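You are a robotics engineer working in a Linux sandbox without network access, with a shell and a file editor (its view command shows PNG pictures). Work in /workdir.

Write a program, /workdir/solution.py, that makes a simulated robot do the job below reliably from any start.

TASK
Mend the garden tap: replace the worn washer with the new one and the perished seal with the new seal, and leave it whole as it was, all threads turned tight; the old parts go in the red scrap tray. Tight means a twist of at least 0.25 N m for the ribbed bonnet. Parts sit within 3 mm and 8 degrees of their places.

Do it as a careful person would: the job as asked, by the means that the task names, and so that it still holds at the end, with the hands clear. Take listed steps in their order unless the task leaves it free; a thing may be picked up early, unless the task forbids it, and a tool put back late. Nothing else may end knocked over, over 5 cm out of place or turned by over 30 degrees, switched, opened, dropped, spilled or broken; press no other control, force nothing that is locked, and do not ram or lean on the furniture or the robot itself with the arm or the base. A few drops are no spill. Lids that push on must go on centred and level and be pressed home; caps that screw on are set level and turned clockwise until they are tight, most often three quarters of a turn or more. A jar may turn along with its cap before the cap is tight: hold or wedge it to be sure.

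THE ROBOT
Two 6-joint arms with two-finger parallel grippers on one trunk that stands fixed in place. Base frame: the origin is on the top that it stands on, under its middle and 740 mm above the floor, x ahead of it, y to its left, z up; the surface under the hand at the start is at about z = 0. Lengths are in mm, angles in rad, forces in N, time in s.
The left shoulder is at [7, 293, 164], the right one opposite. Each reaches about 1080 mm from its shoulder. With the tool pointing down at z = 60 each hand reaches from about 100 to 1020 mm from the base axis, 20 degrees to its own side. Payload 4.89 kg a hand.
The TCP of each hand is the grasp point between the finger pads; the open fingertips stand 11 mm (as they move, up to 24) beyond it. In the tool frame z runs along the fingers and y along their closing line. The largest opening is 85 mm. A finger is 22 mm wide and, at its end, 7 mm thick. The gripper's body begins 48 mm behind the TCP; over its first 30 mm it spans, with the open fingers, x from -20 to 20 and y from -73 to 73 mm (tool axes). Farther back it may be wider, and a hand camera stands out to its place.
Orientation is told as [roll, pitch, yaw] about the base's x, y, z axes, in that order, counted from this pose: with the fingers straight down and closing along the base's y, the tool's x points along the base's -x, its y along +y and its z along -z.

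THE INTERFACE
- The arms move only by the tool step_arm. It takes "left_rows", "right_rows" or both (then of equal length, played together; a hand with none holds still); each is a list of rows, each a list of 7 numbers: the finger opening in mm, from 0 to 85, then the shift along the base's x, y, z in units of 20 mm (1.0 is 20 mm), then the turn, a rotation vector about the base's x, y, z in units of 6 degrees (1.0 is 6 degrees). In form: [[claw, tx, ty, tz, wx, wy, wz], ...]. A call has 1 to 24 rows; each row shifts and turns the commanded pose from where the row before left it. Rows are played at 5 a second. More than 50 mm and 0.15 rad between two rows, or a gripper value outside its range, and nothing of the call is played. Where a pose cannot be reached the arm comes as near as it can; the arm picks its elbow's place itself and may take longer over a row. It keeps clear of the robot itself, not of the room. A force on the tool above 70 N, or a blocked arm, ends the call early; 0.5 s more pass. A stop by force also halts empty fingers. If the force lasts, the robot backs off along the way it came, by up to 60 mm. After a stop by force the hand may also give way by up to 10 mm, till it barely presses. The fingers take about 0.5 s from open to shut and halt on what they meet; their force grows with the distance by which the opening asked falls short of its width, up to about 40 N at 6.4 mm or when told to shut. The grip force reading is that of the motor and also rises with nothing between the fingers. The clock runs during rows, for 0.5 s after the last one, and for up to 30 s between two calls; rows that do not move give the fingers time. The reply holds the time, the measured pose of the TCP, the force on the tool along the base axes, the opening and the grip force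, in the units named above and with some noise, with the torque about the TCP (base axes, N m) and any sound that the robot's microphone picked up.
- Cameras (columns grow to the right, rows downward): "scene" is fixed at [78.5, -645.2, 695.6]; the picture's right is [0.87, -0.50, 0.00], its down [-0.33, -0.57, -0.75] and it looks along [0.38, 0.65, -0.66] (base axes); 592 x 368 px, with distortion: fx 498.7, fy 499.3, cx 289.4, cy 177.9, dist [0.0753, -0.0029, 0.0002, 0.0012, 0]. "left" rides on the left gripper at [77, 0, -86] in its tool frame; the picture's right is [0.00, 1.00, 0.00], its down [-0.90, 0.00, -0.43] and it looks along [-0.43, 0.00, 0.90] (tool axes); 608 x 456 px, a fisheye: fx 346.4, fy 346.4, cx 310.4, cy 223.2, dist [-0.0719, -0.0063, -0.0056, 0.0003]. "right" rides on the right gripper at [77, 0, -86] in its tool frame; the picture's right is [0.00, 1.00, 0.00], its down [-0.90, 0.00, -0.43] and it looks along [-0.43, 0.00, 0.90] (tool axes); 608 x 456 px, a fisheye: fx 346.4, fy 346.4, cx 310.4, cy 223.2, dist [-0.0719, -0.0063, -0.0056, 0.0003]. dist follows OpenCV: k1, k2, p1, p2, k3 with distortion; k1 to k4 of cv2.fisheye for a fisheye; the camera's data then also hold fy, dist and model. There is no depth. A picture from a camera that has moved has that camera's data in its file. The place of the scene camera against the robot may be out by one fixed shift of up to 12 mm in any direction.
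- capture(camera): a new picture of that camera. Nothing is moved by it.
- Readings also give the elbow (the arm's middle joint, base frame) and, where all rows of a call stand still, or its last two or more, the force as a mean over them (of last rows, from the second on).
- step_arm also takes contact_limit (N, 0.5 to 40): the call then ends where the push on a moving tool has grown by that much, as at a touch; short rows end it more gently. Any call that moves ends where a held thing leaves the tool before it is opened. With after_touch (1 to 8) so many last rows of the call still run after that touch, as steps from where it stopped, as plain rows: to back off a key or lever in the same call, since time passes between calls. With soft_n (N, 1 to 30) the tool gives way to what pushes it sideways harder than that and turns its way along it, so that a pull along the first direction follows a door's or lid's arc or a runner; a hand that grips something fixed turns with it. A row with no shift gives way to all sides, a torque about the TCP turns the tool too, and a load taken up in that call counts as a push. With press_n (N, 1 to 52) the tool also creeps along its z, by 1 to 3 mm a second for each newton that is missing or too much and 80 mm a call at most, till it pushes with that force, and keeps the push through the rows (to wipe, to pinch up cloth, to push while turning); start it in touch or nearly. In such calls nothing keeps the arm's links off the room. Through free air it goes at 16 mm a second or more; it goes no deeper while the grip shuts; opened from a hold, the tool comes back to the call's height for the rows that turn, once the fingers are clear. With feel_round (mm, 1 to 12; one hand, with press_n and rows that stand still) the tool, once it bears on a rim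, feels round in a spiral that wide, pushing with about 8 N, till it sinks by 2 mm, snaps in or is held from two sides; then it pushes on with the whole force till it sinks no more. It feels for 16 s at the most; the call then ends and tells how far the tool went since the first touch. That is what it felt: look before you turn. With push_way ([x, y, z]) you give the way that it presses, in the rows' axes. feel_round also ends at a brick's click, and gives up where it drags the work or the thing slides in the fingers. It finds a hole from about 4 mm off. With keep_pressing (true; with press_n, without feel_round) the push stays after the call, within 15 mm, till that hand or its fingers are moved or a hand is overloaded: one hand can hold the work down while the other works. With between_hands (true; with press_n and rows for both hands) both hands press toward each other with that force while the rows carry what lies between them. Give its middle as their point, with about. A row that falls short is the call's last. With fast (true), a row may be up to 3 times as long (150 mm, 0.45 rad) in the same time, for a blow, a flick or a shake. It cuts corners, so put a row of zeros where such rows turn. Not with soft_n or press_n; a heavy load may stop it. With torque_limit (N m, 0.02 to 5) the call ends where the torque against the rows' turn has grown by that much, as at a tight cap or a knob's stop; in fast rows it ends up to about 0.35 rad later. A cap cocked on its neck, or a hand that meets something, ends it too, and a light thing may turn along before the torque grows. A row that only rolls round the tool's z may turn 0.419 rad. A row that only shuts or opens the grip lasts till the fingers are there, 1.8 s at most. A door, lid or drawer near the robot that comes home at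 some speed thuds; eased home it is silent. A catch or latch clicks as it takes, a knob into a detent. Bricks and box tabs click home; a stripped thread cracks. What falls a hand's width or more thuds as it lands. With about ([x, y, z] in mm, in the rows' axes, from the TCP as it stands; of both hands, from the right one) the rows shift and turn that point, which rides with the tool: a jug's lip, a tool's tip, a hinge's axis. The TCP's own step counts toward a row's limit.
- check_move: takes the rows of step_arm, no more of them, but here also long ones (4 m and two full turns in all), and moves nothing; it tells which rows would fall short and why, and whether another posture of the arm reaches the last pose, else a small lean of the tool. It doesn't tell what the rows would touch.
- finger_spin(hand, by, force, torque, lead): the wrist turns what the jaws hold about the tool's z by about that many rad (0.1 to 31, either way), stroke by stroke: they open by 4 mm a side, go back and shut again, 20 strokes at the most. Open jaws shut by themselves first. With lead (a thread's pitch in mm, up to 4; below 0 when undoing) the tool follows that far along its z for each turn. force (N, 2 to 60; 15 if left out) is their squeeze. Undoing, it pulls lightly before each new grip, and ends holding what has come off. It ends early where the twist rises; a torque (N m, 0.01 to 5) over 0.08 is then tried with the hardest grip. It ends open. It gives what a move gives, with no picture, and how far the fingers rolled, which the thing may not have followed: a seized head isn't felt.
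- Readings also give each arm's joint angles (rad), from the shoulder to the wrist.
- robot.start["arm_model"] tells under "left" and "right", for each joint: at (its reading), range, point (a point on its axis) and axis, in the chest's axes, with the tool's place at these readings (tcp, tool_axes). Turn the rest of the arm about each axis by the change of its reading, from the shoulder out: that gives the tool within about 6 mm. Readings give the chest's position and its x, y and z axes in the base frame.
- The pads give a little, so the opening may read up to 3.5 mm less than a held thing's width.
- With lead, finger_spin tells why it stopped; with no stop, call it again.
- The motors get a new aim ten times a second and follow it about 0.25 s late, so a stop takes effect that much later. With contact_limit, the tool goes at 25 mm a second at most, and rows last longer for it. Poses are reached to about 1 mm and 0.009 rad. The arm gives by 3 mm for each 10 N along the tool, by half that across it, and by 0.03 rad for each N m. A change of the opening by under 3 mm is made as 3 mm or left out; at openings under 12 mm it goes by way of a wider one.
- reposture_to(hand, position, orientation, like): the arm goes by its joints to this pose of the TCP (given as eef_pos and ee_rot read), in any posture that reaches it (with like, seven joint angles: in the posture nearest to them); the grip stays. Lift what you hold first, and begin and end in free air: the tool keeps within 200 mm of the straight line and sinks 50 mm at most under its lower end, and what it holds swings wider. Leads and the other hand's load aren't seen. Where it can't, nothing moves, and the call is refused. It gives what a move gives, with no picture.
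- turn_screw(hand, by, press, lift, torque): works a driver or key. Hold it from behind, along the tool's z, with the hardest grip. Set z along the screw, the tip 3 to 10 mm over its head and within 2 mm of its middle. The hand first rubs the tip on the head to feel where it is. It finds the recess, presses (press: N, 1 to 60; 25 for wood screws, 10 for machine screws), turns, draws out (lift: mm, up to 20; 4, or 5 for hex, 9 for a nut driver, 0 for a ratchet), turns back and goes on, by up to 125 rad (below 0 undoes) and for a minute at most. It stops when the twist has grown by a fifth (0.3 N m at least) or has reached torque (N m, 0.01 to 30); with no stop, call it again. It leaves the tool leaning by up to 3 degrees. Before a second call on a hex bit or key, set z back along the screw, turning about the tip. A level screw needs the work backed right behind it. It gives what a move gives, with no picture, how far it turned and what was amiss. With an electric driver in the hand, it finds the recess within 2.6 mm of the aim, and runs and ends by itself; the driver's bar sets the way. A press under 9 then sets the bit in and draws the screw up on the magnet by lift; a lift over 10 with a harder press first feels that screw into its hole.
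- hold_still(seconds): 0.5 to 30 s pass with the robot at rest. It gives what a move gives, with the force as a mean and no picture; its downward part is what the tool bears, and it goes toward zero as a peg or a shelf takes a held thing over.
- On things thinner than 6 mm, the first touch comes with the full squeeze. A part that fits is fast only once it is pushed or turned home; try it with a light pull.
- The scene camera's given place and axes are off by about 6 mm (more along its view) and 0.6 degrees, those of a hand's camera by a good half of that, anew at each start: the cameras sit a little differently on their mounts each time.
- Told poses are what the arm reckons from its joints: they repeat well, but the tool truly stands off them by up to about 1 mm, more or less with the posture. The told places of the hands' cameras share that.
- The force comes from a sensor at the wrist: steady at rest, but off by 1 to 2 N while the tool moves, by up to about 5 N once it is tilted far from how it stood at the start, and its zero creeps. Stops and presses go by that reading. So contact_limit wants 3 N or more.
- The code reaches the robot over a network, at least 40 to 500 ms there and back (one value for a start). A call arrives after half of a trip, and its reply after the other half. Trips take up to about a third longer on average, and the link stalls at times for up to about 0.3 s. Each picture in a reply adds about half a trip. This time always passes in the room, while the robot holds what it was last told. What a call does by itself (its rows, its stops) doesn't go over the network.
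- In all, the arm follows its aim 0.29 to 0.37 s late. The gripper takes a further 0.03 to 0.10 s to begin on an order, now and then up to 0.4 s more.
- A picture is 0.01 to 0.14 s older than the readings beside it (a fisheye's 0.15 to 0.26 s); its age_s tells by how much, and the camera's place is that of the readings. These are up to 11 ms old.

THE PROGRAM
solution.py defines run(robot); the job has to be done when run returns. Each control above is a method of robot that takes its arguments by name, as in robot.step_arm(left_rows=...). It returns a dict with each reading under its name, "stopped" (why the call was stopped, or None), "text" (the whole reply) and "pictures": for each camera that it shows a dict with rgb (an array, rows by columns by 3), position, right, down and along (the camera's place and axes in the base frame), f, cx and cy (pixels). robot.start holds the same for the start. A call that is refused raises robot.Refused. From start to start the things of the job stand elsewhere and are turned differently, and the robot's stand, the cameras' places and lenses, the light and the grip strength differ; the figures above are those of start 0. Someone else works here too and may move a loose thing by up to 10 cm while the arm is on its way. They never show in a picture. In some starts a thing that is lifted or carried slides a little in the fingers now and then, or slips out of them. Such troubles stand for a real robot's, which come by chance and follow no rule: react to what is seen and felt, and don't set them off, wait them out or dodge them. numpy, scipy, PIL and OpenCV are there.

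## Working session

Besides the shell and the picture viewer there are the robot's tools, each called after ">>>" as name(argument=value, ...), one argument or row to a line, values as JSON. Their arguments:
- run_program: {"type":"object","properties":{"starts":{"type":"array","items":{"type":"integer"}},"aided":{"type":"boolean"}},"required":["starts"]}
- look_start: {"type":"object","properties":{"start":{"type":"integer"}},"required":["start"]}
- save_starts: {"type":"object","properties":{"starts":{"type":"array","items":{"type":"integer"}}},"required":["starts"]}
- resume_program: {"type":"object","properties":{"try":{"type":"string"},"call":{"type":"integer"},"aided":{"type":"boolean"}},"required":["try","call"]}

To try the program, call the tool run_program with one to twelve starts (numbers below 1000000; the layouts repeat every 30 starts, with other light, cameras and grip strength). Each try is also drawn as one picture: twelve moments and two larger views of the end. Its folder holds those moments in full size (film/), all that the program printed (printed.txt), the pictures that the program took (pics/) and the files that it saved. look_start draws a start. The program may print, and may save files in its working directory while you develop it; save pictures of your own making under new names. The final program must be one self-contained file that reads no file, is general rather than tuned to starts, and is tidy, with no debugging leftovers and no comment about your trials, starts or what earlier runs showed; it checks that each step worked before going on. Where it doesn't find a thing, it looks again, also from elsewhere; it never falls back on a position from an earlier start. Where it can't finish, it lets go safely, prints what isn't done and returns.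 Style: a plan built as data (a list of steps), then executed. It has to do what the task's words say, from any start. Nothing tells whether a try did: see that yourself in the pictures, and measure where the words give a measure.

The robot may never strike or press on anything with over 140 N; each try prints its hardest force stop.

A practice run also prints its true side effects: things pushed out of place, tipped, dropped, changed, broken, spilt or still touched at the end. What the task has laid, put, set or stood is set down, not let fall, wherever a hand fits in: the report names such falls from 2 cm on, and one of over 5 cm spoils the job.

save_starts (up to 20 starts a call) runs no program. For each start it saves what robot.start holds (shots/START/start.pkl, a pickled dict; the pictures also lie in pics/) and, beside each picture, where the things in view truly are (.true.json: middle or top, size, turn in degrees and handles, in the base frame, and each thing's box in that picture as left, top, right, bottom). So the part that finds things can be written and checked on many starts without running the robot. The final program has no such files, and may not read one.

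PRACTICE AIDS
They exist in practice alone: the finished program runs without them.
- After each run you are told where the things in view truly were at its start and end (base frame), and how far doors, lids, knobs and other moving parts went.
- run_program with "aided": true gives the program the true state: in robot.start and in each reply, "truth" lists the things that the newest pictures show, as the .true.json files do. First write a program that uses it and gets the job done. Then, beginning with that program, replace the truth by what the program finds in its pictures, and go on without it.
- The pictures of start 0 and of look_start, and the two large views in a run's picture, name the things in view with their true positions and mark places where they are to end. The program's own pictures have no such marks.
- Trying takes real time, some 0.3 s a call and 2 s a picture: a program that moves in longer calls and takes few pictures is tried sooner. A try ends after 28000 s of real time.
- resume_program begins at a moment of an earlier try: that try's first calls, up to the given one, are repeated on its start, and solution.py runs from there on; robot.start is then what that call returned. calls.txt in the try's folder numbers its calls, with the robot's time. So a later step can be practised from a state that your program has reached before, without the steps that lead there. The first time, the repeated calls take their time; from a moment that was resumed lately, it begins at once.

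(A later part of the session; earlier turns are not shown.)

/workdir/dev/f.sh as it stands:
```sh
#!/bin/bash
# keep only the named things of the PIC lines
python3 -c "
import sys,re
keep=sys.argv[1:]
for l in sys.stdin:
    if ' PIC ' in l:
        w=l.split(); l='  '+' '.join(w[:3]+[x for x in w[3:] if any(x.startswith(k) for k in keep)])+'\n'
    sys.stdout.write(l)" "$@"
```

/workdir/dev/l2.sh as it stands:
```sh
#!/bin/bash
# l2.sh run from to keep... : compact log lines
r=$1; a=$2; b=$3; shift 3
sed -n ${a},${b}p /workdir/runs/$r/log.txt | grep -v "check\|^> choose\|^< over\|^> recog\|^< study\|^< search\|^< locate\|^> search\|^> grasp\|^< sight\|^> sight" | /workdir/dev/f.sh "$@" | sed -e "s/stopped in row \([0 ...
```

```bash
cd /workdir; n=$(grep -n "DROP bonnet" runs/077_start441/log.txt | head -1 | cut -d: -f1); sed -n "$n,\$p" runs/077_start441/log.txt | grep -n "DROP\|AT \|^> study\|^> turn\|^> wink\|File.*line\|PIC" | dev/f.sh bonnet | cut -c1-140 | head -40; echo ---- 427; grep -n "PIC" runs/077_start427/log.txt | sed 's/^\([0-9]*\):.*PIC \([0-9]*\).*\(tray\[[^ ]*\).*/\1 \2 \3/' | grep -v PIC | awk '$3!=p{print; p=$3}'; grep -n "^DROP\|<! [a-z_]* Trouble('no bare" runs/077_start427/log.txt | cut -c1-100
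```

```text
1:DROP bonnet [287.3, 97.9, 206.1]
14:> study ['bonnet', [287.18, 97.97, 0.0]] 
  17: #477 PIC bonnet[273,158,19]/180
  20: #480 PIC bonnet[273,158,19]/180
  23: #483 PIC bonnet[273,158,19]/180
26:   AT bonnet lost [287.18  97.97  18.5 ] tilt 0 way 0 [sc 1.00 al 1.00 seen 0.99 ov 0.94]
  29: #486 PIC bonnet[273,158,19]/180
30:> study ['bonnet', [278.0, 161.28, 0.0]] 
  33: #489 PIC bonnet[273,158,19]/180
  36: #492 PIC bonnet[273,158,19]/180
  39: #495 PIC bonnet[273,158,19]/180
43:   AT bonnet bench [274.9  158.62  18.5 ] tilt 180 way 0 [sc 0.98 al 1.00 seen 0.94 ov 0.89]
46:> turn_up ['bonnet'] 
60:  File "solution.py", line 1859, in g
63:  File "solution.py", line 796, in choose
66:  File "solution.py", line 783, in crowding
68:  File "solution.py", line 777, in gaps
74:  File "solution.py", line 1859, in g
77:  File "solution.py", line 1238, in put_aside
79:  File "solution.py", line 1859, in g
82:  File "solution.py", line 796, in choose
85:  File "solution.py", line 783, in crowding
87:  File "solution.py", line 777, in gaps
93:  File "solution.py", line 1859, in g
96:  File "solution.py", line 1090, in turn_up
99:  File "solution.py", line 1859, in g
102:  File "solution.py", line 1238, in put_aside
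104:  File "solution.py", line 1859, in g
107:  File "solution.py", line 796, in choose
110:  File "solution.py", line 783, in crowding
112:  File "solution.py", line 777, in gaps
118:  File "solution.py", line 1859, in g
121:  File "solution.py", line 1154, in fetch
124:  File "solution.py", line 1859, in g
127:  File "solution.py", line 1090, in turn_up
130:  File "solution.py", line 1859, in g
133:  File "solution.py", line 1238, in put_aside
135:  File "solution.py", line 1859, in g
138:  File "solution.py", line 796, in choose
141:  File "solution.py", line 783, in crowding
---- 427
15 3 tray[238,200,11]
452 38 tray[240,197,11]
749 65 tray[243,197,11]
858 73 tray[277,-118,177]/40
863 74 tray[126,127,177]/40
868 75 tray[174,-129,179]/40
873 76 tray[326,154,177]/40
886 77 tray[278,-118,178]/40
891 78 tray[127,126,178]/40
896 79 tray[174,-129,178]/40
901 80 tray[327,154,178]/40
918 81 tray[342,156,11]
52:DROP handwheel [180.2, -72.7, 203.4]
536:DROP new washer [234.7, -195.2, 178.5]
725:DROP spindle [203.5, -29.0, 202.6]
874:<! put_aside Trouble('no bare spot was found') 
875:<! winkle_out Trouble('no bare spot was found') 
876:<! locate Trouble('no bare spot was found') 
877:<! fetch Trouble('no bare spot was found') 
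878:<! drop_in Trouble('no bare spot was found') 
902:<! put_aside Trouble('no bare spot was found') 
903:<! recover Trouble('no bare spot was found') 
```

```bash
cd /workdir; dev/l2.sh 077_start427 725 860 spindle tray | grep -v "w 7[01]\.\|w 69\." | cut -c1-150 | tail -62; n=$(grep -n "DROP bonnet" runs/077_start441/log.txt | head -1 | cut -d: -f1); echo; dev/l2.sh 077_start441 $((n+45)) $((n+57)) bonnet; grep -n "check.*meet the other arm" runs/077_start436/log.txt | head -2 | cut -c1-250; grep -n "" runs/077_start436/log.txt | sed -n 266,272p | cut -c1-60
```

```text
  #419 PIC 65 spindle[182,199,8]/97 tray[243,197,11]
  #422 PIC 66 tray[243,197,11]
  #425 PIC 67 spindle[182,199,8]/97 tray[243,197,11]
   AT spindle lost [218.31 -50.07 124.75] tilt 0 way 0 [sc 0.98 al 1.00 seen 1.00 ov 0.91]
  #427 step24 t790 [218.7,-50.3,329.3] [0.0,-0.003,-0.003] F [-0.6,-0.5,0.3] Tz -0.02 w 84.8  
  #428 PIC 68 spindle[182,199,8]/97 tray[243,197,11]
> study ['spindle',[181.66,200.87,0.0]] 
  #431 PIC 69 spindle[182,199,8]/97 tray[243,197,11]
  #435 PIC 70 spindle[182,199,8]/97 tray[243,197,11]
< recognise ('FIT',[178.99,228.59,11.37],[0.12,-0.99,-0.09],95.11,0.97,0.98,0.96)
   AT spindle bench [182.73 198.7    8.67] tilt 95 way -83 [sc 0.97 al 0.98 seen 0.96 ov 0.89]
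> turn_up ['spindle'] 
< choose [182.95,196.97,27.93,1.7,0.0,0.0]
  #438 step12 t806 [183.4,196.9,168.9] [0.0,0.001,1.7] F [-1.0,-0.6,0.4] Tz 0.01 w 32.1  
  #439 step2 t807 [182.2,197.3,168.7] [0.0,0.002,1.691] F [-1.0,-0.7,0.2] Tz 0.0 w 32.1  
  #440 step2 t809 [183.3,196.9,168.8] [0.0,0.002,1.691] F [-1.0,-0.5,0.4] Tz 0.01 w 32.1  
  #441 step24 t815 [183.2,196.8,85.3] [0.0,0.002,1.691] F [-0.9,-0.7,0.5] Tz 0.01 w 32.1 {cl: 3.0} 
  #442 step24 t820 [183.2,197.1,49.5] [0.0,0.002,1.691] F [-0.6,0.2,0.0] Tz 0.01 w 32.1 {cl: 3.0} 
  #443 step14 t822 [183.3,197.1,45.2] [0.0,0.002,1.691] F [-0.8,-0.7,0.6] Tz 0.0 w 32.1 {cl: 3.0} ['TOUCH 5l']
  #444 step1 t824 [183.2,197.0,46.8] [0.0,0.002,1.691] F [-1.2,-0.4,0.0] Tz 0.0 w 32.1  
  #445 step2 t825 [183.2,197.0,46.9] [0.0,0.002,1.691] F [-1.0,-0.6,-0.1] Tz 0.0 w 0.0  
  #446 step2 t827 [183.2,197.0,46.8] [0.0,0.002,1.691] F [-0.9,-0.4,0.0] Tz 0.0 w 32.1  
< grasp False
> locate ['spindle'] 
> study ['spindle',[178.99,228.59,11.37]] 
  #447 step3 t828 [183.1,196.9,168.6] [0.0,0.002,1.691] F [-0.8,-0.5,0.2] Tz -0.02 w 32.1  
  #450 PIC 71 spindle[182,199,8]/97 tray[243,197,11]
< recognise ('FIT',[178.82,228.75,11.37],[0.13,-0.99,-0.09],95.11,0.98,0.98,0.95)
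   AT spindle bench [182.68 198.87   8.67] tilt 95 way -83 [sc 0.98 al 0.98 seen 0.95 ov 0.90]
> turn_up ['spindle'] 
< choose [182.91,197.14,27.93,1.7,0.0,0.0]
  #455 step12 t839 [183.5,196.7,169.3] [-0.002,-0.005,1.698] F [-1.2,0.1,0.2] Tz -0.01 w 32.1  
  #456 step2 t840 [182.3,197.0,168.2] [-0.002,-0.003,1.7] F [-0.6,-0.4,0.3] Tz 0.0 w 32.1  
  #457 step2 t842 [182.4,197.0,168.2] [-0.002,-0.003,1.7] F [-0.6,-0.4,0.4] Tz -0.01 w 32.1  
  #458 step24 t848 [183.7,197.6,84.8] [0.002,0.004,1.7] F [-0.7,-0.5,0.3] Tz 0.01 w 32.1 {cl: 3.0} 
  #459 step24 t854 [183.7,197.3,48.5] [0.002,0.004,1.7] F [-0.8,-0.9,0.0] Tz 0.01 w 32.1 {cl: 3.0} 
  #460 step14 t855 [183.7,197.6,45.2] [0.0,0.004,1.7] F [-0.7,-0.7,0.7] Tz 0.02 w 32.1 {cl: 3.0} ['TOUCH 5l']
  #461 step1 t857 [183.6,197.3,46.7] [0.002,0.004,1.7] F [-0.7,-1.0,-0.1] Tz 0.01 w 32.1  
  #462 step2 t858 [183.6,197.3,46.8] [0.002,0.004,1.7] F [-1.0,-0.8,0.0] Tz 0.01 w 0.0  
  #463 step2 t860 [183.6,197.3,46.8] [0.002,0.004,1.7] F [-0.9,-0.9,0.1] Tz 0.02 w 32.1  
< grasp False
> locate ['spindle'] 
> study ['spindle',[178.82,228.75,11.37]] 
  #464 step3 t862 [183.3,197.2,169.0] [0.0,0.002,1.7] F [-1.4,-0.4,-0.2] Tz -0.01 w 32.1  
  #467 PIC 72 spindle[182,199,8]/97 tray[243,197,11]
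< recognise ('FIT',[178.77,228.48,11.37],[0.12,-0.99,-0.09],95.11,0.97,0.98,0.96)
   AT spindle bench [182.52 198.58   8.67] tilt 95 way -83 [sc 0.97 al 0.98 seen 0.96 ov 0.90]
> winkle_out ['spindle'] 
< choose [184.4,183.64,25.97,-1.45,0.69,0.09]
  #472 step24 t875 [186.2,179.0,169.1] [0.482,0.103,-0.073] F [-3.0,-2.9,-1.0] Tz -0.24 w 34.0  
  #473 step11 t878 [188.1,157.9,168.9] [-0.003,0.7,-1.445] F [-3.0,-3.2,-1.3] Tz -0.34 w 34.0  
  #474 step2 t879 [187.9,157.9,168.8] [-0.004,0.698,-1.454] F [-2.9,-3.5,-1.1] Tz -0.33 w 34.0  
  #475 step24 t885 [187.9,158.1,63.9] [-0.004,0.699,-1.452] F [-2.8,-3.6,-1.0] Tz -0.32 w 34.0 {cl: 3.0} 
  #476 step5 t887 [187.9,157.9,56.4] [-0.003,0.698,-1.452] F [-3.2,-3.3,-0.8] Tz -0.34 w 34.0 {cl: 3.0} 
  #477 step14 t891 [185.0,182.0,28.5] [-0.002,0.7,-1.452] F [-3.0,-2.8,0.1] Tz -0.33 w 34.0 {cl: 3.0} ['TOUCH 14']
  #478 step1 t892 [185.1,181.9,29.5] [-0.003,0.698,-1.452] F [-2.7,-3.6,-0.9] Tz -0.33 w 34.0  
  #479 step2 t898 [185.2,181.9,29.9] [-0.005,0.7,-1.454] F [-2.7,-3.7,-0.9] Tz -0.31 w 16.5  
  #480 step8 t901 [188.2,156.3,60.0] [-0.005,0.698,-1.454] F [-2.9,-2.6,-2.6] Tz -0.33 w 16.5 {cl: 10.0} 
> put_aside [] 
< choose [280.0,-168.0,24.25,0.0,0.0,0.0]
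  #482 step17 t906 [279.0,-168.2,202.1] [-0.004,0.0,0.003] F [-1.1,0.0,-1.4] Tz 0.0 w 16.5  
  #483 PIC 73 spindle[279,-171,173]/57 tray[277,-118,177]/40

> turn_up ['bonnet'] 
< choose [274.9,158.62,38.8,3.14,0.0,0.0]
  #497 step2 t736 [275.1,158.9,202.6] [0.004,0.002,-3.136] F [0.7,-0.9,0.9] Tz 0.0 w 56.3  
  #498 step24 t742 [275.0,158.7,85.4] [-0.003,-0.002,3.138] F [0.4,-1.1,1.1] Tz 0.0 w 56.3 {cl: 3.0} 
  #499 step15 t745 [275.2,158.4,39.3] [-0.005,-0.002,3.138] F [0.4,-0.4,0.9] Tz 0.01 w 56.3 {cl: 3.0} 
  #500 step2 t747 [275.2,158.4,39.3] [-0.003,-0.002,3.138] F [0.5,-0.3,1.4] Tz 0.01 w 38.1  
< grasp True
  #501 step4 t748 [275.0,158.5,59.1] [-0.003,-0.002,3.138] F [0.5,-0.5,-0.4] Tz -0.01 w 38.1  
> put_aside [] 
248:  #148 check right hand would fall short: row 4, 5 (row 4: the arm would meet the other arm; short by 122.0 mm and 0.0 rad; no clear posture reaches the last pose 
249:  #149 check right hand would fall short: row 4, 5 (row 4: the arm would meet the other arm; short by 124.0 mm and 0.0 rad; no clear posture reaches the last pose 
266:> set_down [[190.12, 230.39, 48.8, -1.31, 0.0, 0.0], 'tr
267:  #164 step13 t244 [190.3, 230.6, 71.2] [0.0, 0.004, -1.
268:  #165 step12 t246 [190.0, 230.1, 50.9] [0.0, 0.004, -1.
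269:> release ['tray'] 
270:  #166 step2 t247 [190.0, 230.1, 50.9] [0.0, 0.004, -1.3
271:  #167 step2 t248 [190.1, 230.3, 71.3] [0.0, 0.004, -1.3
272:  #168 step3 t249 [190.0, 230.1, 78.4] [0.0, 0.004, -1.3
```

```bash
cd /workdir && ls && wc -l src/*.py && cat mk.sh && cmp solution.py final_v4.py; cat src/a_hand.py
```

```text
__pycache__
dev
final_v4.py
mk.sh
pics
runs
shots
solution.py
src
src_v1
src_v2
src_v3
src_v4
start0
v
   192 src/a_hand.py
   365 src/b_view.py
    53 src/c_parts.py
    18 src/d1.py
   656 src/d_bench.py
   496 src/e_repair.py
    84 src/wrap.py
    11 src/x0.py
    31 src/x1.py
    36 src/x2.py
    18 src/x3.py
    19 src/x4.py
    36 src/x5.py
    19 src/x6.py
    39 src/x7.py
    36 src/x8.py
  2109 total
#!/bin/bash
# mk.sh [dev files...]: development build; mk.sh final: the clean program
cd /workdir/src
if [ "$1" = final ]; then cat [a-f]_*.py > ../solution.py; else cat [a-f]_*.py "$@" wrap.py > ../solution.py; fi
python -m py_compile ../solution.py && python -m pyflakes ../solution.py 2>/dev/null | head
"""Mends the garden tap with the right arm and its camera.

Lengths are in mm, angles in rad, forces in N. The tap is stripped from the top down, the old
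washer and seal go to the scrap tray, the new ones go in, and the tap is closed again.
"""
from dataclasses import dataclass, replace
from itertools import chain, product

import cv2
import numpy as np
from scipy import ndimage
from scipy.optimize import least_squares
from scipy.spatial.transform import Rotation

AHEAD, LEFT, UP = np.eye(3)
LEVEL = (AHEAD, LEFT)


class Trouble(Exception):
    """A step did not work."""


# ------------------------------------------------------------------------------------ geometry

def unit(angle):
    return np.array([np.cos(angle), np.sin(angle), 0.0])


def bearing(vector):
    return np.arctan2(vector[1], vector[0])


def at(point, z):
    return np.array([point[0], point[1], z], float)


def apart(first, second):
    """The distance between two points as seen from above."""
    return np.hypot(first[0] - second[0], first[1] - second[1])


def wrap(angle, period=2 * np.pi):
    return (angle + period / 2) % period - period / 2


def leaning(lean):
    """The rotation about a level axis that a two-number lean stands for."""
    return Rotation.from_rotvec([lean[0], lean[1], 0.0])


def lean_of(axis):
    """The lean that takes the upright to this axis."""
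    side = np.cross(UP, axis)[:2]
    size = np.linalg.norm(side)
    return side * np.arctan2(size, axis[2]) / size if size > 1e-9 else np.array([np.pi * (axis[2] < 0), 0.0])


def tilt_of(axis):
    return np.linalg.norm(lean_of(axis))


def tipped(towards, angle):
    """The upright, tipped by an angle towards a level direction."""
    return UP * np.cos(angle) + towards * np.sin(angle)


def pose(point, yaw, axis=UP):
    """A hand pose: x, y, z, the roll about the fingers, and the lean of the wrist over them."""
    return np.array([*point, yaw, *lean_of(axis)], float)


def turn_of(where):
    return leaning(where[4:]) * Rotation.from_rotvec(UP * where[3])


def pose_from(point, turn, near_yaw):
    axis = turn.apply(UP)
    yaw = (leaning(lean_of(axis)).inv() * turn).as_rotvec()[2]
    return pose(point, near_yaw + wrap(yaw - near_yaw), axis)


def shifted(where, shift, roll=0.0):
    return where + np.array([*shift, roll, 0.0, 0.0])


def at_height(where, z):
    return shifted(where, UP * (z - where[2]))


def line(start, goal, step=45.0, swing=0.14):
    """Poses from start to goal, at most step mm and swing rad apart."""
    span = goal - start
    turn = max(100 * (turn_of(where + span / 100) * turn_of(where).inv()).magnitude()
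               for where in (start, start + span / 2, goal))
    count = int(np.ceil(max(np.linalg.norm(span[:3]) / step, turn / swing, 1) - 1e-6))
    return [start + span * k / count for k in range(1, count + 1)]


def block(origin, way, ends, half_width, heights):
    """Points on the edges of a box that runs along a level direction."""
    return np.array([at(origin + along * unit(way) + across * unit(way + np.pi / 2), z) for z in heights
                     for along in np.linspace(*ends, 7) for across in np.linspace(-half_width, half_width, 3)])


def within(points, middle, way, reach):
    """Whether all the points are inside a level rectangle, given by its middle, direction and half sides."""
    return np.all(np.abs((points - middle) @ np.transpose([unit(way), unit(way + np.pi / 2)])) < reach)


def fingertip(opening):
    """How far the fingertips stand beyond the TCP."""
    return np.interp(opening, [8, 20, 38, 45, 60, 85], [24.6, 24.1, 22.8, 21.7, 19.0, 11.0])


# ---------------------------------------------------------------------------------------- arm

class Hand:
    """One arm: keeps its commanded pose (aim) and turns poses into rows."""

    def __init__(self, robot, side):
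        self.robot, self.side = robot, side
        self.aim = np.zeros(6)
        self.read(robot.start, trust=1.0)
        self.opening = min(85.0, self.width)

    def read(self, reply, trust):
        """Takes in a reply; trust is how far the aim is drawn to the measured pose."""
        self.stopped, self.text = reply["stopped"], reply["text"]
        self.width = reply[f"{self.side}_width"]
        self.force = np.array(reply[f"{self.side}_wrist_force"])
        self.torque = np.array(reply[f"{self.side}_torque"])
        self.point = np.array(reply[f"{self.side}_eef_pos"])
        self.turn = Rotation.from_euler("xyz", reply[f"{self.side}_ee_rot"])
        self.pose = pose_from(self.point, self.turn, self.aim[3])
        self.aim = self.aim + trust * (self.pose - self.aim)

    def rows(self, poses):
        rows, last = [], self.aim
        for where in poses:
            turn = (turn_of(where) * turn_of(last).inv()).as_rotvec() / np.radians(6)
            rows.append([float(v) for v in (self.opening, *(where[:3] - last[:3]) / 20, *turn)])
            last = where
        return {f"{self.side}_rows": rows}

    def play(self, poses, free=False, **options):
        """Runs a row for each pose and tells whether it got to the last; free: it ends touching nothing."""
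        heard = ""
        for first in range(0, len(poses), 24):
            part, yaw = poses[first:first + 24], self.aim[3]
            reply = self.robot.step_arm(**self.rows(part), **options)
            short = bool(reply["stopped"]) or "out of reach" in reply["text"]
            self.aim = np.array(part[-1], float)
            if short:
                self.aim[3] = (yaw + self.aim[3]) / 2
            self.read(reply, trust=1.0 if short else 0.5 if free else 0.0)
            self.text = heard = heard + self.text
            if short:
                return False
        return True

    def move(self, goal, step=45.0, swing=0.14, rest=0, **options):
        return self.play(line(self.aim, goal, step, swing) + [goal] * rest, **options)

    def lift(self, height, step=45.0, **options):
        return self.move(shifted(self.aim, UP * height), step, **options)

    def roll(self, angle, rise=0.0, swing=0.39, **options):
        return self.move(shifted(self.aim, UP * rise, angle), swing=swing, **options)

    def touches(self, goal, step=2.0, limit=3.0):
        """Moves gently towards a pose and tells whether it met something."""
        self.move(goal, step, contact_limit=limit)
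        return bool(self.stopped)

    def grip(self, opening, rows=2):
        self.opening = opening
        self.play([self.aim] * rows)

    def reaches(self, *waypoints):
        poses = [self.aim]
        for goal in waypoints:
            poses += line(poses[-1], goal, step=400.0, swing=1.0)
        return "fall short" not in self.robot.check_move(**self.rows(poses[1:]))["text"]

    def fingers(self):
        """The corners of both fingers, which hide what lies behind them."""
        inner, tip = self.width / 2, fingertip(self.width)
        corners = np.array(list(product((-11.5, 11.5), (inner - 0.5, inner + 9), (-tip - 0.5, 30))))
        return [self.point + self.turn.apply(corners * [1, side, 1]) for side in (1, -1)]

    def picture(self):
        return self.robot.capture(camera=self.side)["pictures"][self.side]
```

```bash
cd /workdir && cat src/d_bench.py
```

```text
# -------------------------------------------------------------------------------------- bench

CELL = 4.0
GRID = np.moveaxis(np.mgrid[0:680:CELL, -560:480:CELL, 0:1][..., 0], 0, -1)
VANTAGES = [((330, -190), 0.0), ((190, -170), 0.0), ((200, 130), 0.0), ((330, 110), 0.0)]
MORE_VANTAGES = [((300, -60), 3.0), ((320, -330), 0.0), ((260, -160), -1.6), ((280, 60), 1.6), ((450, -40), 0.0)]
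OVERHEAD, LEAFLET_TOP = 330.0, 275.0
LEAN_CAMERA_UP, LEAN_CAMERA_DOWN = 1.0, 0.7


def sample(chart, points):
    cells = (np.asarray(points)[..., :2] - GRID[0, 0, :2]) / CELL
    return ndimage.map_coordinates(chart, np.moveaxis(np.atleast_2d(cells), -1, 0), order=1, mode="nearest")


def sideways(lean, yaw):
    """How much a hand leans along the line on which its fingers close."""
    return (lean @ unit(yaw + np.pi / 2)) ** 2


def hand_balls(goal, opening):
    """Spheres (x, y, z, radius) that hold the hand and its camera in a pose."""
    half = opening / 2
    finger = [(0, half + 4, 10 - fingertip(opening), 10), (0, half + 7, 5, 13),
              (0, half + 18, 30, 15), (0, half / 2 + 36, 60, 19)]
    body = [(0, 0, 75, 35), (0, 0, 125, 45), (-45, 0, 105, 25), (-77, 0, 98, 28)]
    balls = np.array(finger + [(x, -y, z, radius) for x, y, z, radius in finger] + body, float)
    return np.column_stack([goal[:3] + turn_of(goal).apply(balls[:, :3]), balls[:, 3]])


def arm_balls(goal, base):
    """Spheres that hold the wrist's links and the forearm when the hand is in a pose."""
    axis = leaning(goal[4:]).apply(UP)
    wrist = goal[:3] + 224 * axis
    hinge = unit(bearing(wrist - base) + np.arccos(min(133 / apart(wrist, base), 1.0)))
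    link = np.cross(hinge, axis)
    joint = wrist - 100 * link / np.linalg.norm(link)
    end = joint - 133 * hinge
    span = at(base, 164.0) - end
    bend = np.arccos(np.clip((span @ span + 392 ** 2 - 425 ** 2) / (2 * 392 * np.linalg.norm(span)), -1, 1))
    forearm = Rotation.from_rotvec(hinge * bend).apply(span / np.linalg.norm(span))
    centres = [wrist - 50 * axis, wrist, joint, (joint + end) / 2, end, end + 80 * forearm, end + 160 * forearm]
    return np.column_stack([centres, [50, 62, 62, 55, 62, 48, 48]])


class Bench:
    """What is known of the bench, and how the hand gets about and looks at things."""

    def __init__(self, robot):
        self.robot = robot
        self.hand = Hand(robot, "right")
        self.base = at(robot.start["arm_model"]["right"]["point"][0], 0.0)
        self.parts = tap_parts()
        self.mount = np.zeros(6)
        self.tap = self.heading = self.home = self.across = self.tray = self.tray_way = self.bobbin = None
        self.free = self.room = None
        self.held = self.held_foot = self.held_axis = None
        self.balked = []

    # -- what stands where

    def on_tap(self, part):
        """Whether the part is in the tap, or was dropped over it and has not been seen since."""
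        return part.place == "tap" or part.place == "lost" and part.foot[2] > 60

    def lose(self, part, point):
        """Notes that a part went astray near a point; if that is by the tap, it may have fallen into it."""
        part.place, part.axis = "lost", UP
        part.foot = at(self.tap, part.loose) if apart(point, self.tap) < 48 else at(point, 0.0)

    def tap_top(self):
        tops = [part.foot[2] + part.shape.height for part in self.parts.values() if self.on_tap(part)]
        return max(tops + [NECK_RIM + 6])

    def cruise(self):
        """The height at which fingers and load pass over the tap."""
        return self.tap_top() + 22.0 + max(26.0, self.held.grip + 4 if self.held else 0.0)

    def floor_at(self, point):
        """The height of what a thing rests on at this point."""
        if apart(point, self.bobbin) < 12:
            return BOBBIN_TOP
        if within(point, self.tray, self.tray_way, (63, 43)):
            return TRAY_FLOOR
        board = self.tap + np.mean(BOARD_ENDS) * unit(self.heading)
        return BOARD_TOP if within(point, board, self.heading, (np.ptp(BOARD_ENDS) / 2, BOARD_HALF_WIDTH)) else 0.0

    def on_bobbin(self, part):
        """Whether a part is on the bobbin, or rests so high that the bobbin must have been moved there."""
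        floor = self.floor_at(part.foot)
        return floor == BOBBIN_TOP or part.foot[2] - part.shape.rise(tilt_of(part.axis)) > floor + 12

    def backdrops(self):
        """Pieces that hold the wooden things, and the tray."""
        if self.bobbin is None:
            return [], []
        board = block(self.tap, self.heading, BOARD_ENDS, BOARD_HALF_WIDTH, (0, BOARD_TOP))
        tray = block(self.tray, self.tray_way, (-66, 66), 46, (0, TRAY_RIM))
        return [board, at(self.bobbin, BOBBIN_PLATE / 2) + 45 * ROUND], [tray]

    def clutter(self, but):
        """Pieces that hold the tap and all parts but one."""
        pieces = [*BODY.pieces(self.tap, UP, None), block(self.tap, self.heading, (-68, 0), 9, (34, 80)),
                  block(self.tap, self.heading, (0, 110), 13, (56, 84))]
        for part in self.parts.values():
            if part is not but and part.place not in ("lost", "hand"):
                pieces += list(part.shape.pieces(part.foot, part.axis, at(part.foot, OVERHEAD)))
        return pieces

    def obstacles(self, but):
        """Spheres that hold the tap, the edges of board and tray, the bobbin block and all parts but one."""
        balls = [(*at(self.tap, z), 22) for z in np.arange(20, self.tap_top() - 15, 12)]
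        balls += [(*at(self.tap + d * unit(self.heading), z), 18) for d in range(-55, 111, 15) for z in (30, 68)]
        along, across = unit(self.tray_way), unit(self.tray_way + np.pi / 2)
        rim = [*product(np.linspace(-64, 64, 14), (-44, 44)), *product((-64, 64), range(-40, 41, 10))]
        balls += [(*at(self.tray + a * along + b * across, TRAY_RIM - 5), 5) for a, b in rim]
        if but.foot[2] < 60 and self.floor_at(but.foot) != BOARD_TOP:
            along, across = unit(self.heading), (BOARD_HALF_WIDTH - 5) * unit(self.heading + np.pi / 2)
            edges = product(np.arange(*BOARD_ENDS, 10) + 4, (1, -1))
            balls += [(*at(self.tap + a * along + b * across, 5), 5) for a, b in edges]
        if apart(but.foot, self.bobbin) > 20:
            balls.append((*at(self.bobbin, -12), 40))
        for part in self.parts.values():
            if apart(part.foot, but.foot) > 8 and part.place in ("bench", "tray") and isinstance(part.shape, Lathe):
                heights = np.arange(5, part.shape.height, 15)
                balls += [(*(part.foot + part.axis * height), part.shape.radius) for height in heights]
        return np.array(balls, float)

    def chart(self, views):
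        """Maps how far each point of the bench is from anything (free) and from anything tall (room)."""
        def votes(colour):
            return np.sum([view.shows(colour, GRID) for view in views], axis=0)

        lit = np.sum([view.read(~view.mask("dark"), GRID) for view in views], axis=0)
        behind = GRID[..., 0] > self.tap[0] + 70
        leaflet = ndimage.binary_opening(votes("bare") <= lit / 2, np.ones((11, 11))) & behind
        bare = (votes("bare") > 0) & ~leaflet
        self.free = CELL * ndimage.distance_transform_edt(bare)
        along = (GRID - self.tap) @ unit(self.heading)
        board = (np.abs(along - 32) < 115) & (np.abs((GRID - self.tap) @ unit(self.heading + np.pi / 2)) < 55)
        tray = grow(ndimage.binary_opening(votes("red") > lit / 2, np.ones((7, 7))), 5)
        islands, _ = ndimage.label(ndimage.binary_opening(~bare & ~board & ~tray, iterations=2, border_value=1))
        coast = np.unique([*islands[0], *islands[-1], *islands[:, 0], *islands[:, -1]])
        tall = np.isin(islands, coast[coast > 0])
        self.room = CELL * (ndimage.distance_transform_edt(~tall) - ndimage.distance_transform_edt(tall))

    # -- reach and clearance

    def mid_yaw(self, point):
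        """The yaw in the middle of the wrist's range over this point."""
        return bearing(point - self.base) - np.arcsin(min(127.0 / apart(point, self.base), 0.9))

    def yaws(self, point, first=0.0, every=np.pi / 12):
        """The yaws that the wrist has over a point, out of those that are so far apart."""
        yaws = first + every * np.arange(-40, 41)
        return yaws[np.abs(yaws - self.mid_yaw(point)) < 2.85]

    def lean_at(self, point):
        """Close to the arm's base the wrist has to lean outwards."""
        return tipped(unit(bearing(point - self.base)), np.clip((248.0 - apart(point, self.base)) / 242.0, 0.0, 0.6))

    def gaps(self, balls, part):
        """How far each sphere is from the tall things and from everything but one part."""
        obstacles = self.obstacles(part)
        low = (np.linalg.norm(balls[..., None, :3] - obstacles[:, :3], axis=-1) - obstacles[:, 3]).min(axis=-1)
        tall = np.maximum(sample(self.room, balls) + 0.25 * balls[..., 2], balls[..., 2] - LEAFLET_TOP)
        return np.minimum(low, tall) - balls[..., 3]

    def crowding(self, goals, part):
        """For each pose of the hand at work on a part, how close the hand and the arm come to other things."""
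        hand = self.gaps(np.array([hand_balls(goal, self.hand.opening) for goal in goals]), part)
        balls = np.array([arm_balls(goal, self.base) for goal in goals])
        arm = np.minimum(np.where(balls[..., 0] > 280, self.gaps(balls, part), np.inf), balls[..., 2] - balls[..., 3])
        tight = np.maximum(16.0 - hand, 0.0) ** 2 + 20 * np.maximum(2.0 - hand, 0.0) ** 2
        return tight.sum(axis=1) + 40 * np.sum(np.maximum(15.0 - arm, 0.0) ** 2, axis=1)

    def balks(self, goal):
        """How often a grip has failed with the fingers placed much as in this pose."""
        turns = [(turn_of(goal).inv() * turn_of(other)).as_matrix() for other in self.balked if apart(goal, other) < 25]
        return sum(turn[1, 1] ** 2 + turn[2, 2] ** 2 > 1.8 for turn in turns)

    def choose(self, options, part):
        """Of options, each a penalty and one pose or more, the first pose of the best that is in reach."""
        crowding = iter(self.crowding([goal for _, *goals in options for goal in goals], part))
        costs = [penalty + 2500 * self.balks(goals[0]) + sum(next(crowding) for _ in goals)
                 for penalty, *goals in options]
        for _, *goals in (options[index] for index in np.argsort(costs)[:40]):
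            if all(self.hand.reaches(*self.route(goal), shifted(goal, -6 * UP)) for goal in goals):
                return goals[0]
        if part is not self.held:
            part.place, self.balked = "lost", [goals[0], goals[0]]
        raise Trouble(f"no pose for the {part.name} is in reach")

    def route(self, goal):
        """Waypoints: up, across and down, and over the top of anything tall on the way."""
        start = self.hand.aim
        if apart(goal, start) < 15 and np.abs(goal[3:] - start[3:]).max() < 0.3:
            return [goal]
        height = self.cruise()
        if self.room is not None:
            room = sample(self.room, np.linspace(start, goal, 30))
            height = OVERHEAD if room.min() < min(30.0, room[0] - 5, room[-1] - 5) else height
        return [at_height(end, height) for end in (start, goal) if end[2] < height - 1] + [goal]

    # -- moving

    def go(self, goal, rest=1):
        poses = [self.hand.aim]
        for corner in self.route(goal):
            only_rolls = np.abs(np.delete(corner - poses[-1], 3) * [1, 1, 1, 100, 100]).max() < 0.8
            poses += line(poses[-1], corner, swing=0.39 if only_rolls else 0.14)
        arrived = self.hand.play(poses[1:] + [goal] * rest, free=True)
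        self.check_hold()
        if not arrived and (self.hand.stopped or np.linalg.norm(self.hand.point - goal[:3]) > 3):
            raise Trouble("the arm did not get there")

    def align(self, goal):
        """Goes to a pose and takes out what is left of the arm's own error."""
        self.go(goal)
        for _ in range(2):
            if apart(self.hand.point, goal) > 0.45:
                self.hand.aim[:2] = self.hand.point[:2]
                self.hand.move(goal, rest=1)

    def descend(self, goal, limit=3.0, slow=12.0):
        """Comes down to a pose, slowly at the end; tells whether it met something on the way."""
        way = goal[:3] - self.hand.aim[:3]
        near = shifted(goal, -way * min(1.0, slow / max(np.linalg.norm(way), 1e-6)))
        self.hand.play(line(self.hand.aim, near, step=5.0) + line(near, goal, step=1.5), contact_limit=limit)
        self.check_hold()
        return bool(self.hand.stopped)

    def feel_down(self, goal, part):
        """Comes down to a pose from high up, very slowly where it is crowded; tells whether it met something."""
        self.align(at_height(goal, self.cruise()))
        return self.descend(goal, slow=70.0 if self.crowding([goal], part)[0] > 300 else 12.0)

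    def rise(self):
        if self.hand.aim[2] < self.cruise():
            self.go(at_height(self.hand.aim, self.cruise()), rest=0)

    def check_hold(self):
        """Notices when the held part has slipped; if the jaws have caught it anew, it is set down."""
        part, hand = self.held, self.hand
        least = part.width - part.shape.give - 1 if part else 0.0
        if part and (hand.width < least or "left the tool" in hand.text):
            foot = self.in_hand()[0]
            hand.grip(0.0)
            if hand.width < least:
                self.held = None
                self.lose(part, foot)
                if hand.width > 2.5:
                    self.descend(at_height(hand.aim, 20.0))
                hand.grip(part.opening)
                raise Trouble(f"the {part.name} slipped out of the fingers")

    def in_hand(self):
        """Where the held part's foot is, and its axis."""
        foot, axis = self.hand.turn.apply([self.held_foot, self.held_axis])
        return self.hand.point + foot, axis

    # -- looking

    def look(self):
        return View(self.hand.picture(), self.mount, self.hand.fingers(), *self.backdrops())

    def views_from(self, vantages):
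        """Goes to one high place after another and yields what is seen there."""
        for point, yaw in vantages:
            self.rise()
            self.hand.opening = self.hand.opening if self.held else 85.0
            goal = pose(at(point, OVERHEAD), yaw)
            if self.hand.reaches(*self.route(goal)):
                self.go(goal)
                yield self.look()

    def views_round(self, spot, part):
        """Close views of a spot from up to three sides."""
        self.rise()
        self.hand.opening = self.hand.opening if self.held else 70.0
        lean, views = self.lean_at(spot), []
        height = self.cruise() if self.held or apart(spot, self.tap) < 150 else 135.0
        point = at(spot, 0.0) + height * lean / lean[2]
        goals = np.array([pose(point, yaw, lean) for yaw in self.yaws(spot, every=np.pi / 3)])
        crowding = self.crowding(goals, part)
        goals = goals[crowding < crowding.min() + 150]
< truncated lines 289-375 >
...ore > 0.8 and fit.alone > 0.7 and fit.seen > 0.5 and apart(fit.foot, part.foot) < 12:
            part.foot = fit.foot
        else:
            part.place = "lost"
        return part.place != "lost"


# ----------------------------------------------------------------------------------- handling

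class Handling(Bench):
    """Picking parts up, however they lie, and setting them down."""

    def grasp(self, part):
        """Shuts the jaws on a part; tells whether it is in them."""
        hand = self.hand
        hand.grip(0.0)
        if abs(hand.width - part.width) > part.shape.give:
            hand.grip(part.opening)
            self.balked.append(hand.aim)
            return False
        self.balked.clear()
        self.held, part.place = part, "hand"
        self.held_foot, self.held_axis = hand.turn.inv().apply([part.foot - hand.point, part.axis])
        if isinstance(part.shape, Lathe):
            self.held_foot[1] = self.held_axis[1] = 0.0
            self.held_axis /= np.linalg.norm(self.held_axis)
        part.twist -= hand.pose[3]
        return True

    def carrying(self, foot, yaw, axis=UP):
        """The hand's pose that puts the held part there."""
        level = Rotation.from_rotvec(UP * yaw)
        turn = Rotation.align_vectors([axis], [level.apply(self.held_axis)])[0] * level
        return pose_from(foot - turn.apply(self.held_foot), turn, yaw)

    def release(self, place, opening=None):
        """Lets go of the held part and lifts the fingers clear of it."""
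        part, (foot, axis) = self.held, self.in_hand()
        tilt = min(part.shape.rests, key=lambda rest: abs(rest - tilt_of(axis)))
        part.foot = at(self.tap, part.seat) if place == "tap" else at(foot, self.floor_at(foot) + part.shape.rise(tilt))
        part.axis, part.place, part.twist = tipped(unit(bearing(axis)), tilt), place, part.twist + self.hand.pose[3]
        self.held = None
        if place == "lost":
            self.lose(part, foot)
        self.hand.grip(opening or part.opening)
        self.hand.lift(max(part.foot[2] + part.shape.height + 32 - self.hand.aim[2], 20.0), step=10.0)

    def grasp_in_tap(self, part, yaw):
        goal = pose(part.foot + part.grip * UP, yaw)
        self.rise()
        self.hand.opening = part.opening
        self.align(at_height(goal, self.tap_top() + 32))
        return not self.descend(goal, limit=5.0, slow=2.0) and self.grasp(part)

    def draw_out(self):
        """Pulls the held part slowly up, clear of the tap."""
        part = self.held
        self.hand.lift(self.tap_top() + 6 - self.in_hand()[0][2], step=4.0)
        self.check_hold()
        if self.hand.force[2] < -8:
            self.release("tap")
            raise Trouble(f"the {part.name} does not come off")

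    def pick_up(self, part, just_seen=False):
        """Grips a part that stands upright; tells whether it is in hand."""
        def astride(yaw):
            return pose(part.foot + (part.grip - 20) * UP + 20 * lean, yaw, lean)

        def penalty(yaw):
            return 5 * abs(wrap(yaw - part.twist - self.heading, np.pi)) + 2 * abs(yaw) + 4000 * sideways(lean, yaw)

        lean, self.hand.opening = self.lean_at(part.foot), part.opening
        goal = self.choose([(penalty(yaw), astride(yaw)) for yaw in self.yaws(part.foot)], part)
        self.go(at_height(goal, part.foot[2] + max(part.shape.height + 62, 105)))
        if not self.sight(part) and not just_seen:
            return False
        goal = astride(goal[3])
        self.align(at_height(goal, part.foot[2] + part.shape.height + 36))
        part.place = "lost"
        if self.descend(goal, limit=4.0, slow=4.0):
            self.balked.append(goal)
            return False
        return self.grasp(part)

    def aslant(self, part, foot, axis, way, lean, yaw):
        """The pose for gripping a toppled part by its waist, with the hand leaning towards a direction."""
        waist, hand_axis = foot + part.waist * axis, tipped(unit(way), lean)
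        lowest = foot[2] - part.shape.rise(tilt_of(axis)) + 11 * np.sin(lean) + 1.0
        tip = at(waist - 10 * np.sin(lean) * unit(way), max(lowest, waist[2] - 5))
        return pose(tip + fingertip(part.width) * hand_axis, yaw, hand_axis)

    def turn_up(self, part):
        """Grips a toppled part aslant, so that leaning back stands it up; or carries it to where that can be done."""
        leans = [(0, LEAN_CAMERA_UP, 0.0), (20, LEAN_CAMERA_DOWN, np.pi), (1500, 0.0, 0.0), (1500, 0.0, np.pi)]
        leans += [(1800, lean, flip) for lean in (-0.35, 0.35) for flip in (0.0, np.pi)]
        ways = [bearing(part.axis)] if tilt_of(part.axis) < 2.7 else np.arange(12) * FLAT
        self.rise()
        self.hand.opening = part.opening
        options = [(penalty, self.aslant(part, part.foot, part.axis, way, lean, yaw)) for way in ways
                   for penalty, lean, flip in leans for yaw in self.yaws(part.foot, way + flip, 2 * np.pi)]
        if self.feel_down(self.choose(options, part), part):
            self.hand.lift(1.5)
        if self.grasp(part):
            self.hand.lift(20.0, step=5.0)
            self.check_hold()
            self.put_aside()
        part.place = "lost"

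    def winkle_out(self, part):
        """Takes a part in a tight corner any way that the fingers fit round it, and lays it on a bare spot."""
        hand, middle, options = self.hand, part.foot + part.axis * part.shape.height / 2, []
        opening, supple = 2 * part.shape.radius + 14, isinstance(part.shape, Ring)
        sides = 2 if 0 < part.shape.height < opening - 8 else 1
        thinnest = 0.0 if supple else 2 * part.shape.outline[:, 0].min() - 1.5
        floor = max(self.floor_at(middle), middle[2] - 7 if middle[2] > 60 else 0.0)
        facing = part.axis * np.copysign(1.0, part.axis[2]) if supple and floor < 50 else self.lean_at(middle)
        self.rise()
        hand.opening = opening
        for yaw in self.yaws(middle, bearing(part.axis)):
            oblique = (tilt_of(part.axis) > 0.3) * abs(np.sin(sides * (yaw - bearing(part.axis))))
            for lean in np.linspace(-LEAN_CAMERA_DOWN, LEAN_CAMERA_DOWN, 5):
                axis = tipped(unit(yaw), lean)
                tip = at(middle - 6.5 * supple * np.sign(lean) * unit(yaw), floor + 1 + 11 * abs(np.sin(lean)))
                penalty = 700 * np.linalg.norm(axis - facing) + 3000 / sides * oblique + 3 * abs(yaw)
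                options.append((penalty, pose(tip + fingertip(30.0) * axis, yaw, axis)))
        goal = self.choose(options, part)
        back, part.place = 40 * leaning(goal[4:]).apply(UP), "lost"
        self.balked.append(goal)
        if self.feel_down(shifted(goal, back), part):
            return
        if self.descend(goal):
            hand.lift(1.5)
        hand.grip(31.0 if supple else 0.0)
        low = hand.aim
        if hand.width < thinnest or hand.touches(shifted(low, back), step=5.0, limit=10.0) or hand.width < thinnest:
            hand.touches(low, step=5.0)
            hand.grip(opening)
            hand.touches(shifted(low, back), step=5.0, limit=10.0)
            return
        self.held = load = replace(part, width=hand.width, opening=opening)
        self.held_foot, self.held_axis = -fingertip(hand.width) * UP, UP
        self.put_aside()
        self.lose(part, load.foot)

    def locate(self, part):
        """Finds a part; if it cannot be gripped as it lies, first moves a part that is in the way, or else itself."""
        views = self.search(part)
        propped = part.foot[2] > 60 or isinstance(part.shape, Ring) and tilt_of(part.axis) > 0.55
        failures = sum(apart(goal, part.foot) < 70 for goal in self.balked)
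        stuck = failures > 1 and (part.toppled or not self.on_bobbin(part))
        if not (stuck or propped and part.place != "tray"):
            return views
        beside = [other for other in self.parts.values() if other is not part and apart(other.foot, part.foot) < 55
                  and other.place == "bench" and isinstance(other.shape, Lathe) and not other.toppled]
        spot = part.foot
        if beside and self.pick_up(beside[0]):
            self.put_aside()
        else:
            self.winkle_out(part)
        return self.search(part, spot)

    def fetch(self, part):
        """Takes a part in hand, upright, from wherever it is."""
        for _ in range(8):
            if self.on_tap(part) and self.grasp_in_tap(part, self.across):
                self.draw_out()
                return
            views = self.locate(part) if part.place in ("tap", "lost") or part.toppled else []
            if part.toppled:
                self.turn_up(part)
            elif self.pick_up(part, just_seen=bool(views)):
                return
        raise Trouble(f"the {part.name} could not be picked up")

    def take_by_wall(self, seal, flats=0.0):
        """Feels for what a seal lies on, with one finger inside it, and shuts on its wall where that stands highest.

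        On the board it may lie under the pipe; there the hand can reach in aslant."""
        def astride(way, yaw, slant):
            lean = tipped(unit(yaw), slant) if slant else self.lean_at(seal.foot)
            tip = seal.foot + 14 * unit(way) - 9 * slant * unit(yaw) + 7 * abs(slant) * UP
            penalty = 3 * abs(yaw) + 3000 * seal.axis @ unit(way) + 1000 * sideways(lean, yaw) + 2000 * abs(slant)
            return penalty, pose(tip + fingertip(seal.opening) * lean, yaw, lean)

        hand, on_board = self.hand, self.floor_at(seal.foot) == BOARD_TOP
        slants, hand.opening = (0.0, LEAN_CAMERA_DOWN, -LEAN_CAMERA_DOWN) if on_board else (0.0,), seal.opening
        goal = self.choose([astride(way, yaw, slant) for way in flats + FLAT * (np.arange(12) + 0.5)
                            for yaw in self.yaws(seal.foot, way + np.pi / 2, np.pi) for slant in slants], seal)
        back, seal.place = 50 * leaning(goal[4:]).apply(UP) if on_board else 25 * UP, "lost"
        if not on_board and self.crowding([goal], seal)[0] < 300:
            self.align(shifted(goal, 20 * UP))
        elif not self.feel_down(shifted(goal, back), seal):
            self.descend(shifted(goal, 8 * UP))
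        if self.descend(shifted(goal, -12 * UP), slow=20.0):
            hand.lift(0.5)
        if self.grasp(seal):
            self.held_foot[1] = np.sign(self.held_foot[1]) * (seal.shape.middle - seal.shape.cord)
        hand.move(shifted(hand.aim, back), step=5.0)
        self.check_hold()
        return self.held is seal

    def free_spots(self, count):
        """Bare places near the tap with room for the hand all round, the best first."""
        def lack(have, want):
            return 10 * np.maximum(want - have, 0.0)

        def away(point):
            return np.linalg.norm(GRID - at(point, 0.0), axis=2)

        cost = away(self.tap) + lack(self.free, 52) + lack(self.room, 80)
        cost += lack(away(self.base), 290) + lack(GRID[..., 0], 120)
        taken = [part.foot for part in self.parts.values() if part.place == "bench"]
        for point, distance in [(foot, 85) for foot in taken] + [(self.bobbin, 110), (self.tray, 125), (self.tap, 105)]:
            cost += lack(away(point), distance)
        for _ in range(count):
            spot = GRID[np.unravel_index(np.argmin(cost), cost.shape)].copy()
            cost += lack(away(spot), 80)
            yield spot

    def over(self, spot):
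        """Carries the held part over a spot; gives the pose that sets it down there."""
        options = [(5 * abs(yaw), self.carrying(spot, yaw, self.lean_at(spot))) for yaw in self.yaws(spot)]
        goal = self.choose(options, self.held)
        self.go(at_height(goal, self.cruise()))
        return goal

    def set_down(self, goal, place):
        self.go(shifted(goal, 22 * UP), rest=0)
        if not self.descend(shifted(goal, -9 * UP)):
            raise Trouble(f"the {self.held.name} met nothing to stand on")
        if isinstance(self.held.shape, Ring):
            self.hand.lift(1.5)
        self.release(place)

    def ways_down(self, spot):
        """Options for setting the held part down: upright, or lying so that it can be gripped aslant next."""
        part, flip = self.held, np.pi * (self.held_axis[0] < 0)
        back, next_lean = (LEAN_CAMERA_UP, LEAN_CAMERA_DOWN) if flip else (LEAN_CAMERA_DOWN, LEAN_CAMERA_UP)
        least = tilt_of(self.held_axis) - back
        for tilt in [max(rest, least) for rest in part.shape.rests if least - 0.2 < rest < 2.0]:
            for yaw in self.yaws(spot, every=FLAT):
                foot, axis = at(spot, part.shape.rise(tilt)), tipped(unit(yaw + flip), tilt)
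                down = self.carrying(foot, yaw, axis)
                again = [self.aslant(part, foot, axis, yaw + flip, next_lean, yaw)] if tilt > 0.3 else []
                inwards = sum(leaning(goal[4:]).apply(UP) @ -unit(bearing(spot - self.base)) for goal in [down] + again)
                yield 3000 * tilt + 5 * abs(yaw) + 150 * inwards + apart(spot, self.tap), down, *again

    def put_aside(self):
        """Sets the held part down on a bare spot of the bench."""
        part, spots = self.held, list(self.free_spots(8))
        for _ in range(4):
            options = [(penalty + 15 * rank, *goals) for rank, spot in enumerate(spots)
                       for penalty, *goals in self.ways_down(spot)]
            goal = self.choose(options, part)
            self.go(at_height(goal, self.cruise()))
            view, (foot, axis) = self.look(), self.in_hand()
            spot = spots.pop(np.argmin([apart(spot, foot) for spot in spots]))
            things = np.any([view.mask(colour) for colour in ("warm", "red", "blue", "green")], axis=0)
            things &= ~grow(view.covered(part.shape.pieces(foot, axis, view.origin)), 12)
            if np.mean([view.read(things, spot + radius * ROUND) for radius in range(4, 40, 6)]) < 0.03:
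                self.set_down(goal, "bench")
                return
        raise Trouble("no bare spot was found")

    def put_in_tray(self, offset):
        """Carries the held part over the tray, looks where that is now, sets the part down and sees that it stays."""
        part = self.held
        for _ in range(3):
            goal = self.over(self.tray + offset * unit(self.tray_way))
            views = chain([self.look()], self.views_from([(self.tray, 0.0)] + VANTAGES + MORE_VANTAGES))
            found = next(filter(None, map(tray_in, views)), None)
            if found is None:
                break
            moved = apart(found[0], self.tray)
            self.tray, self.tray_way = found[0], self.tray_way + wrap(found[1] - self.tray_way, np.pi)
            if moved < 5:
                self.set_down(goal, "tray")
                self.go(pose(at(part.foot, 120.0), self.hand.aim[3]))
                if not self.sight(part):
                    self.search(part)
                return
        raise Trouble("the scrap tray is not to be seen")
```

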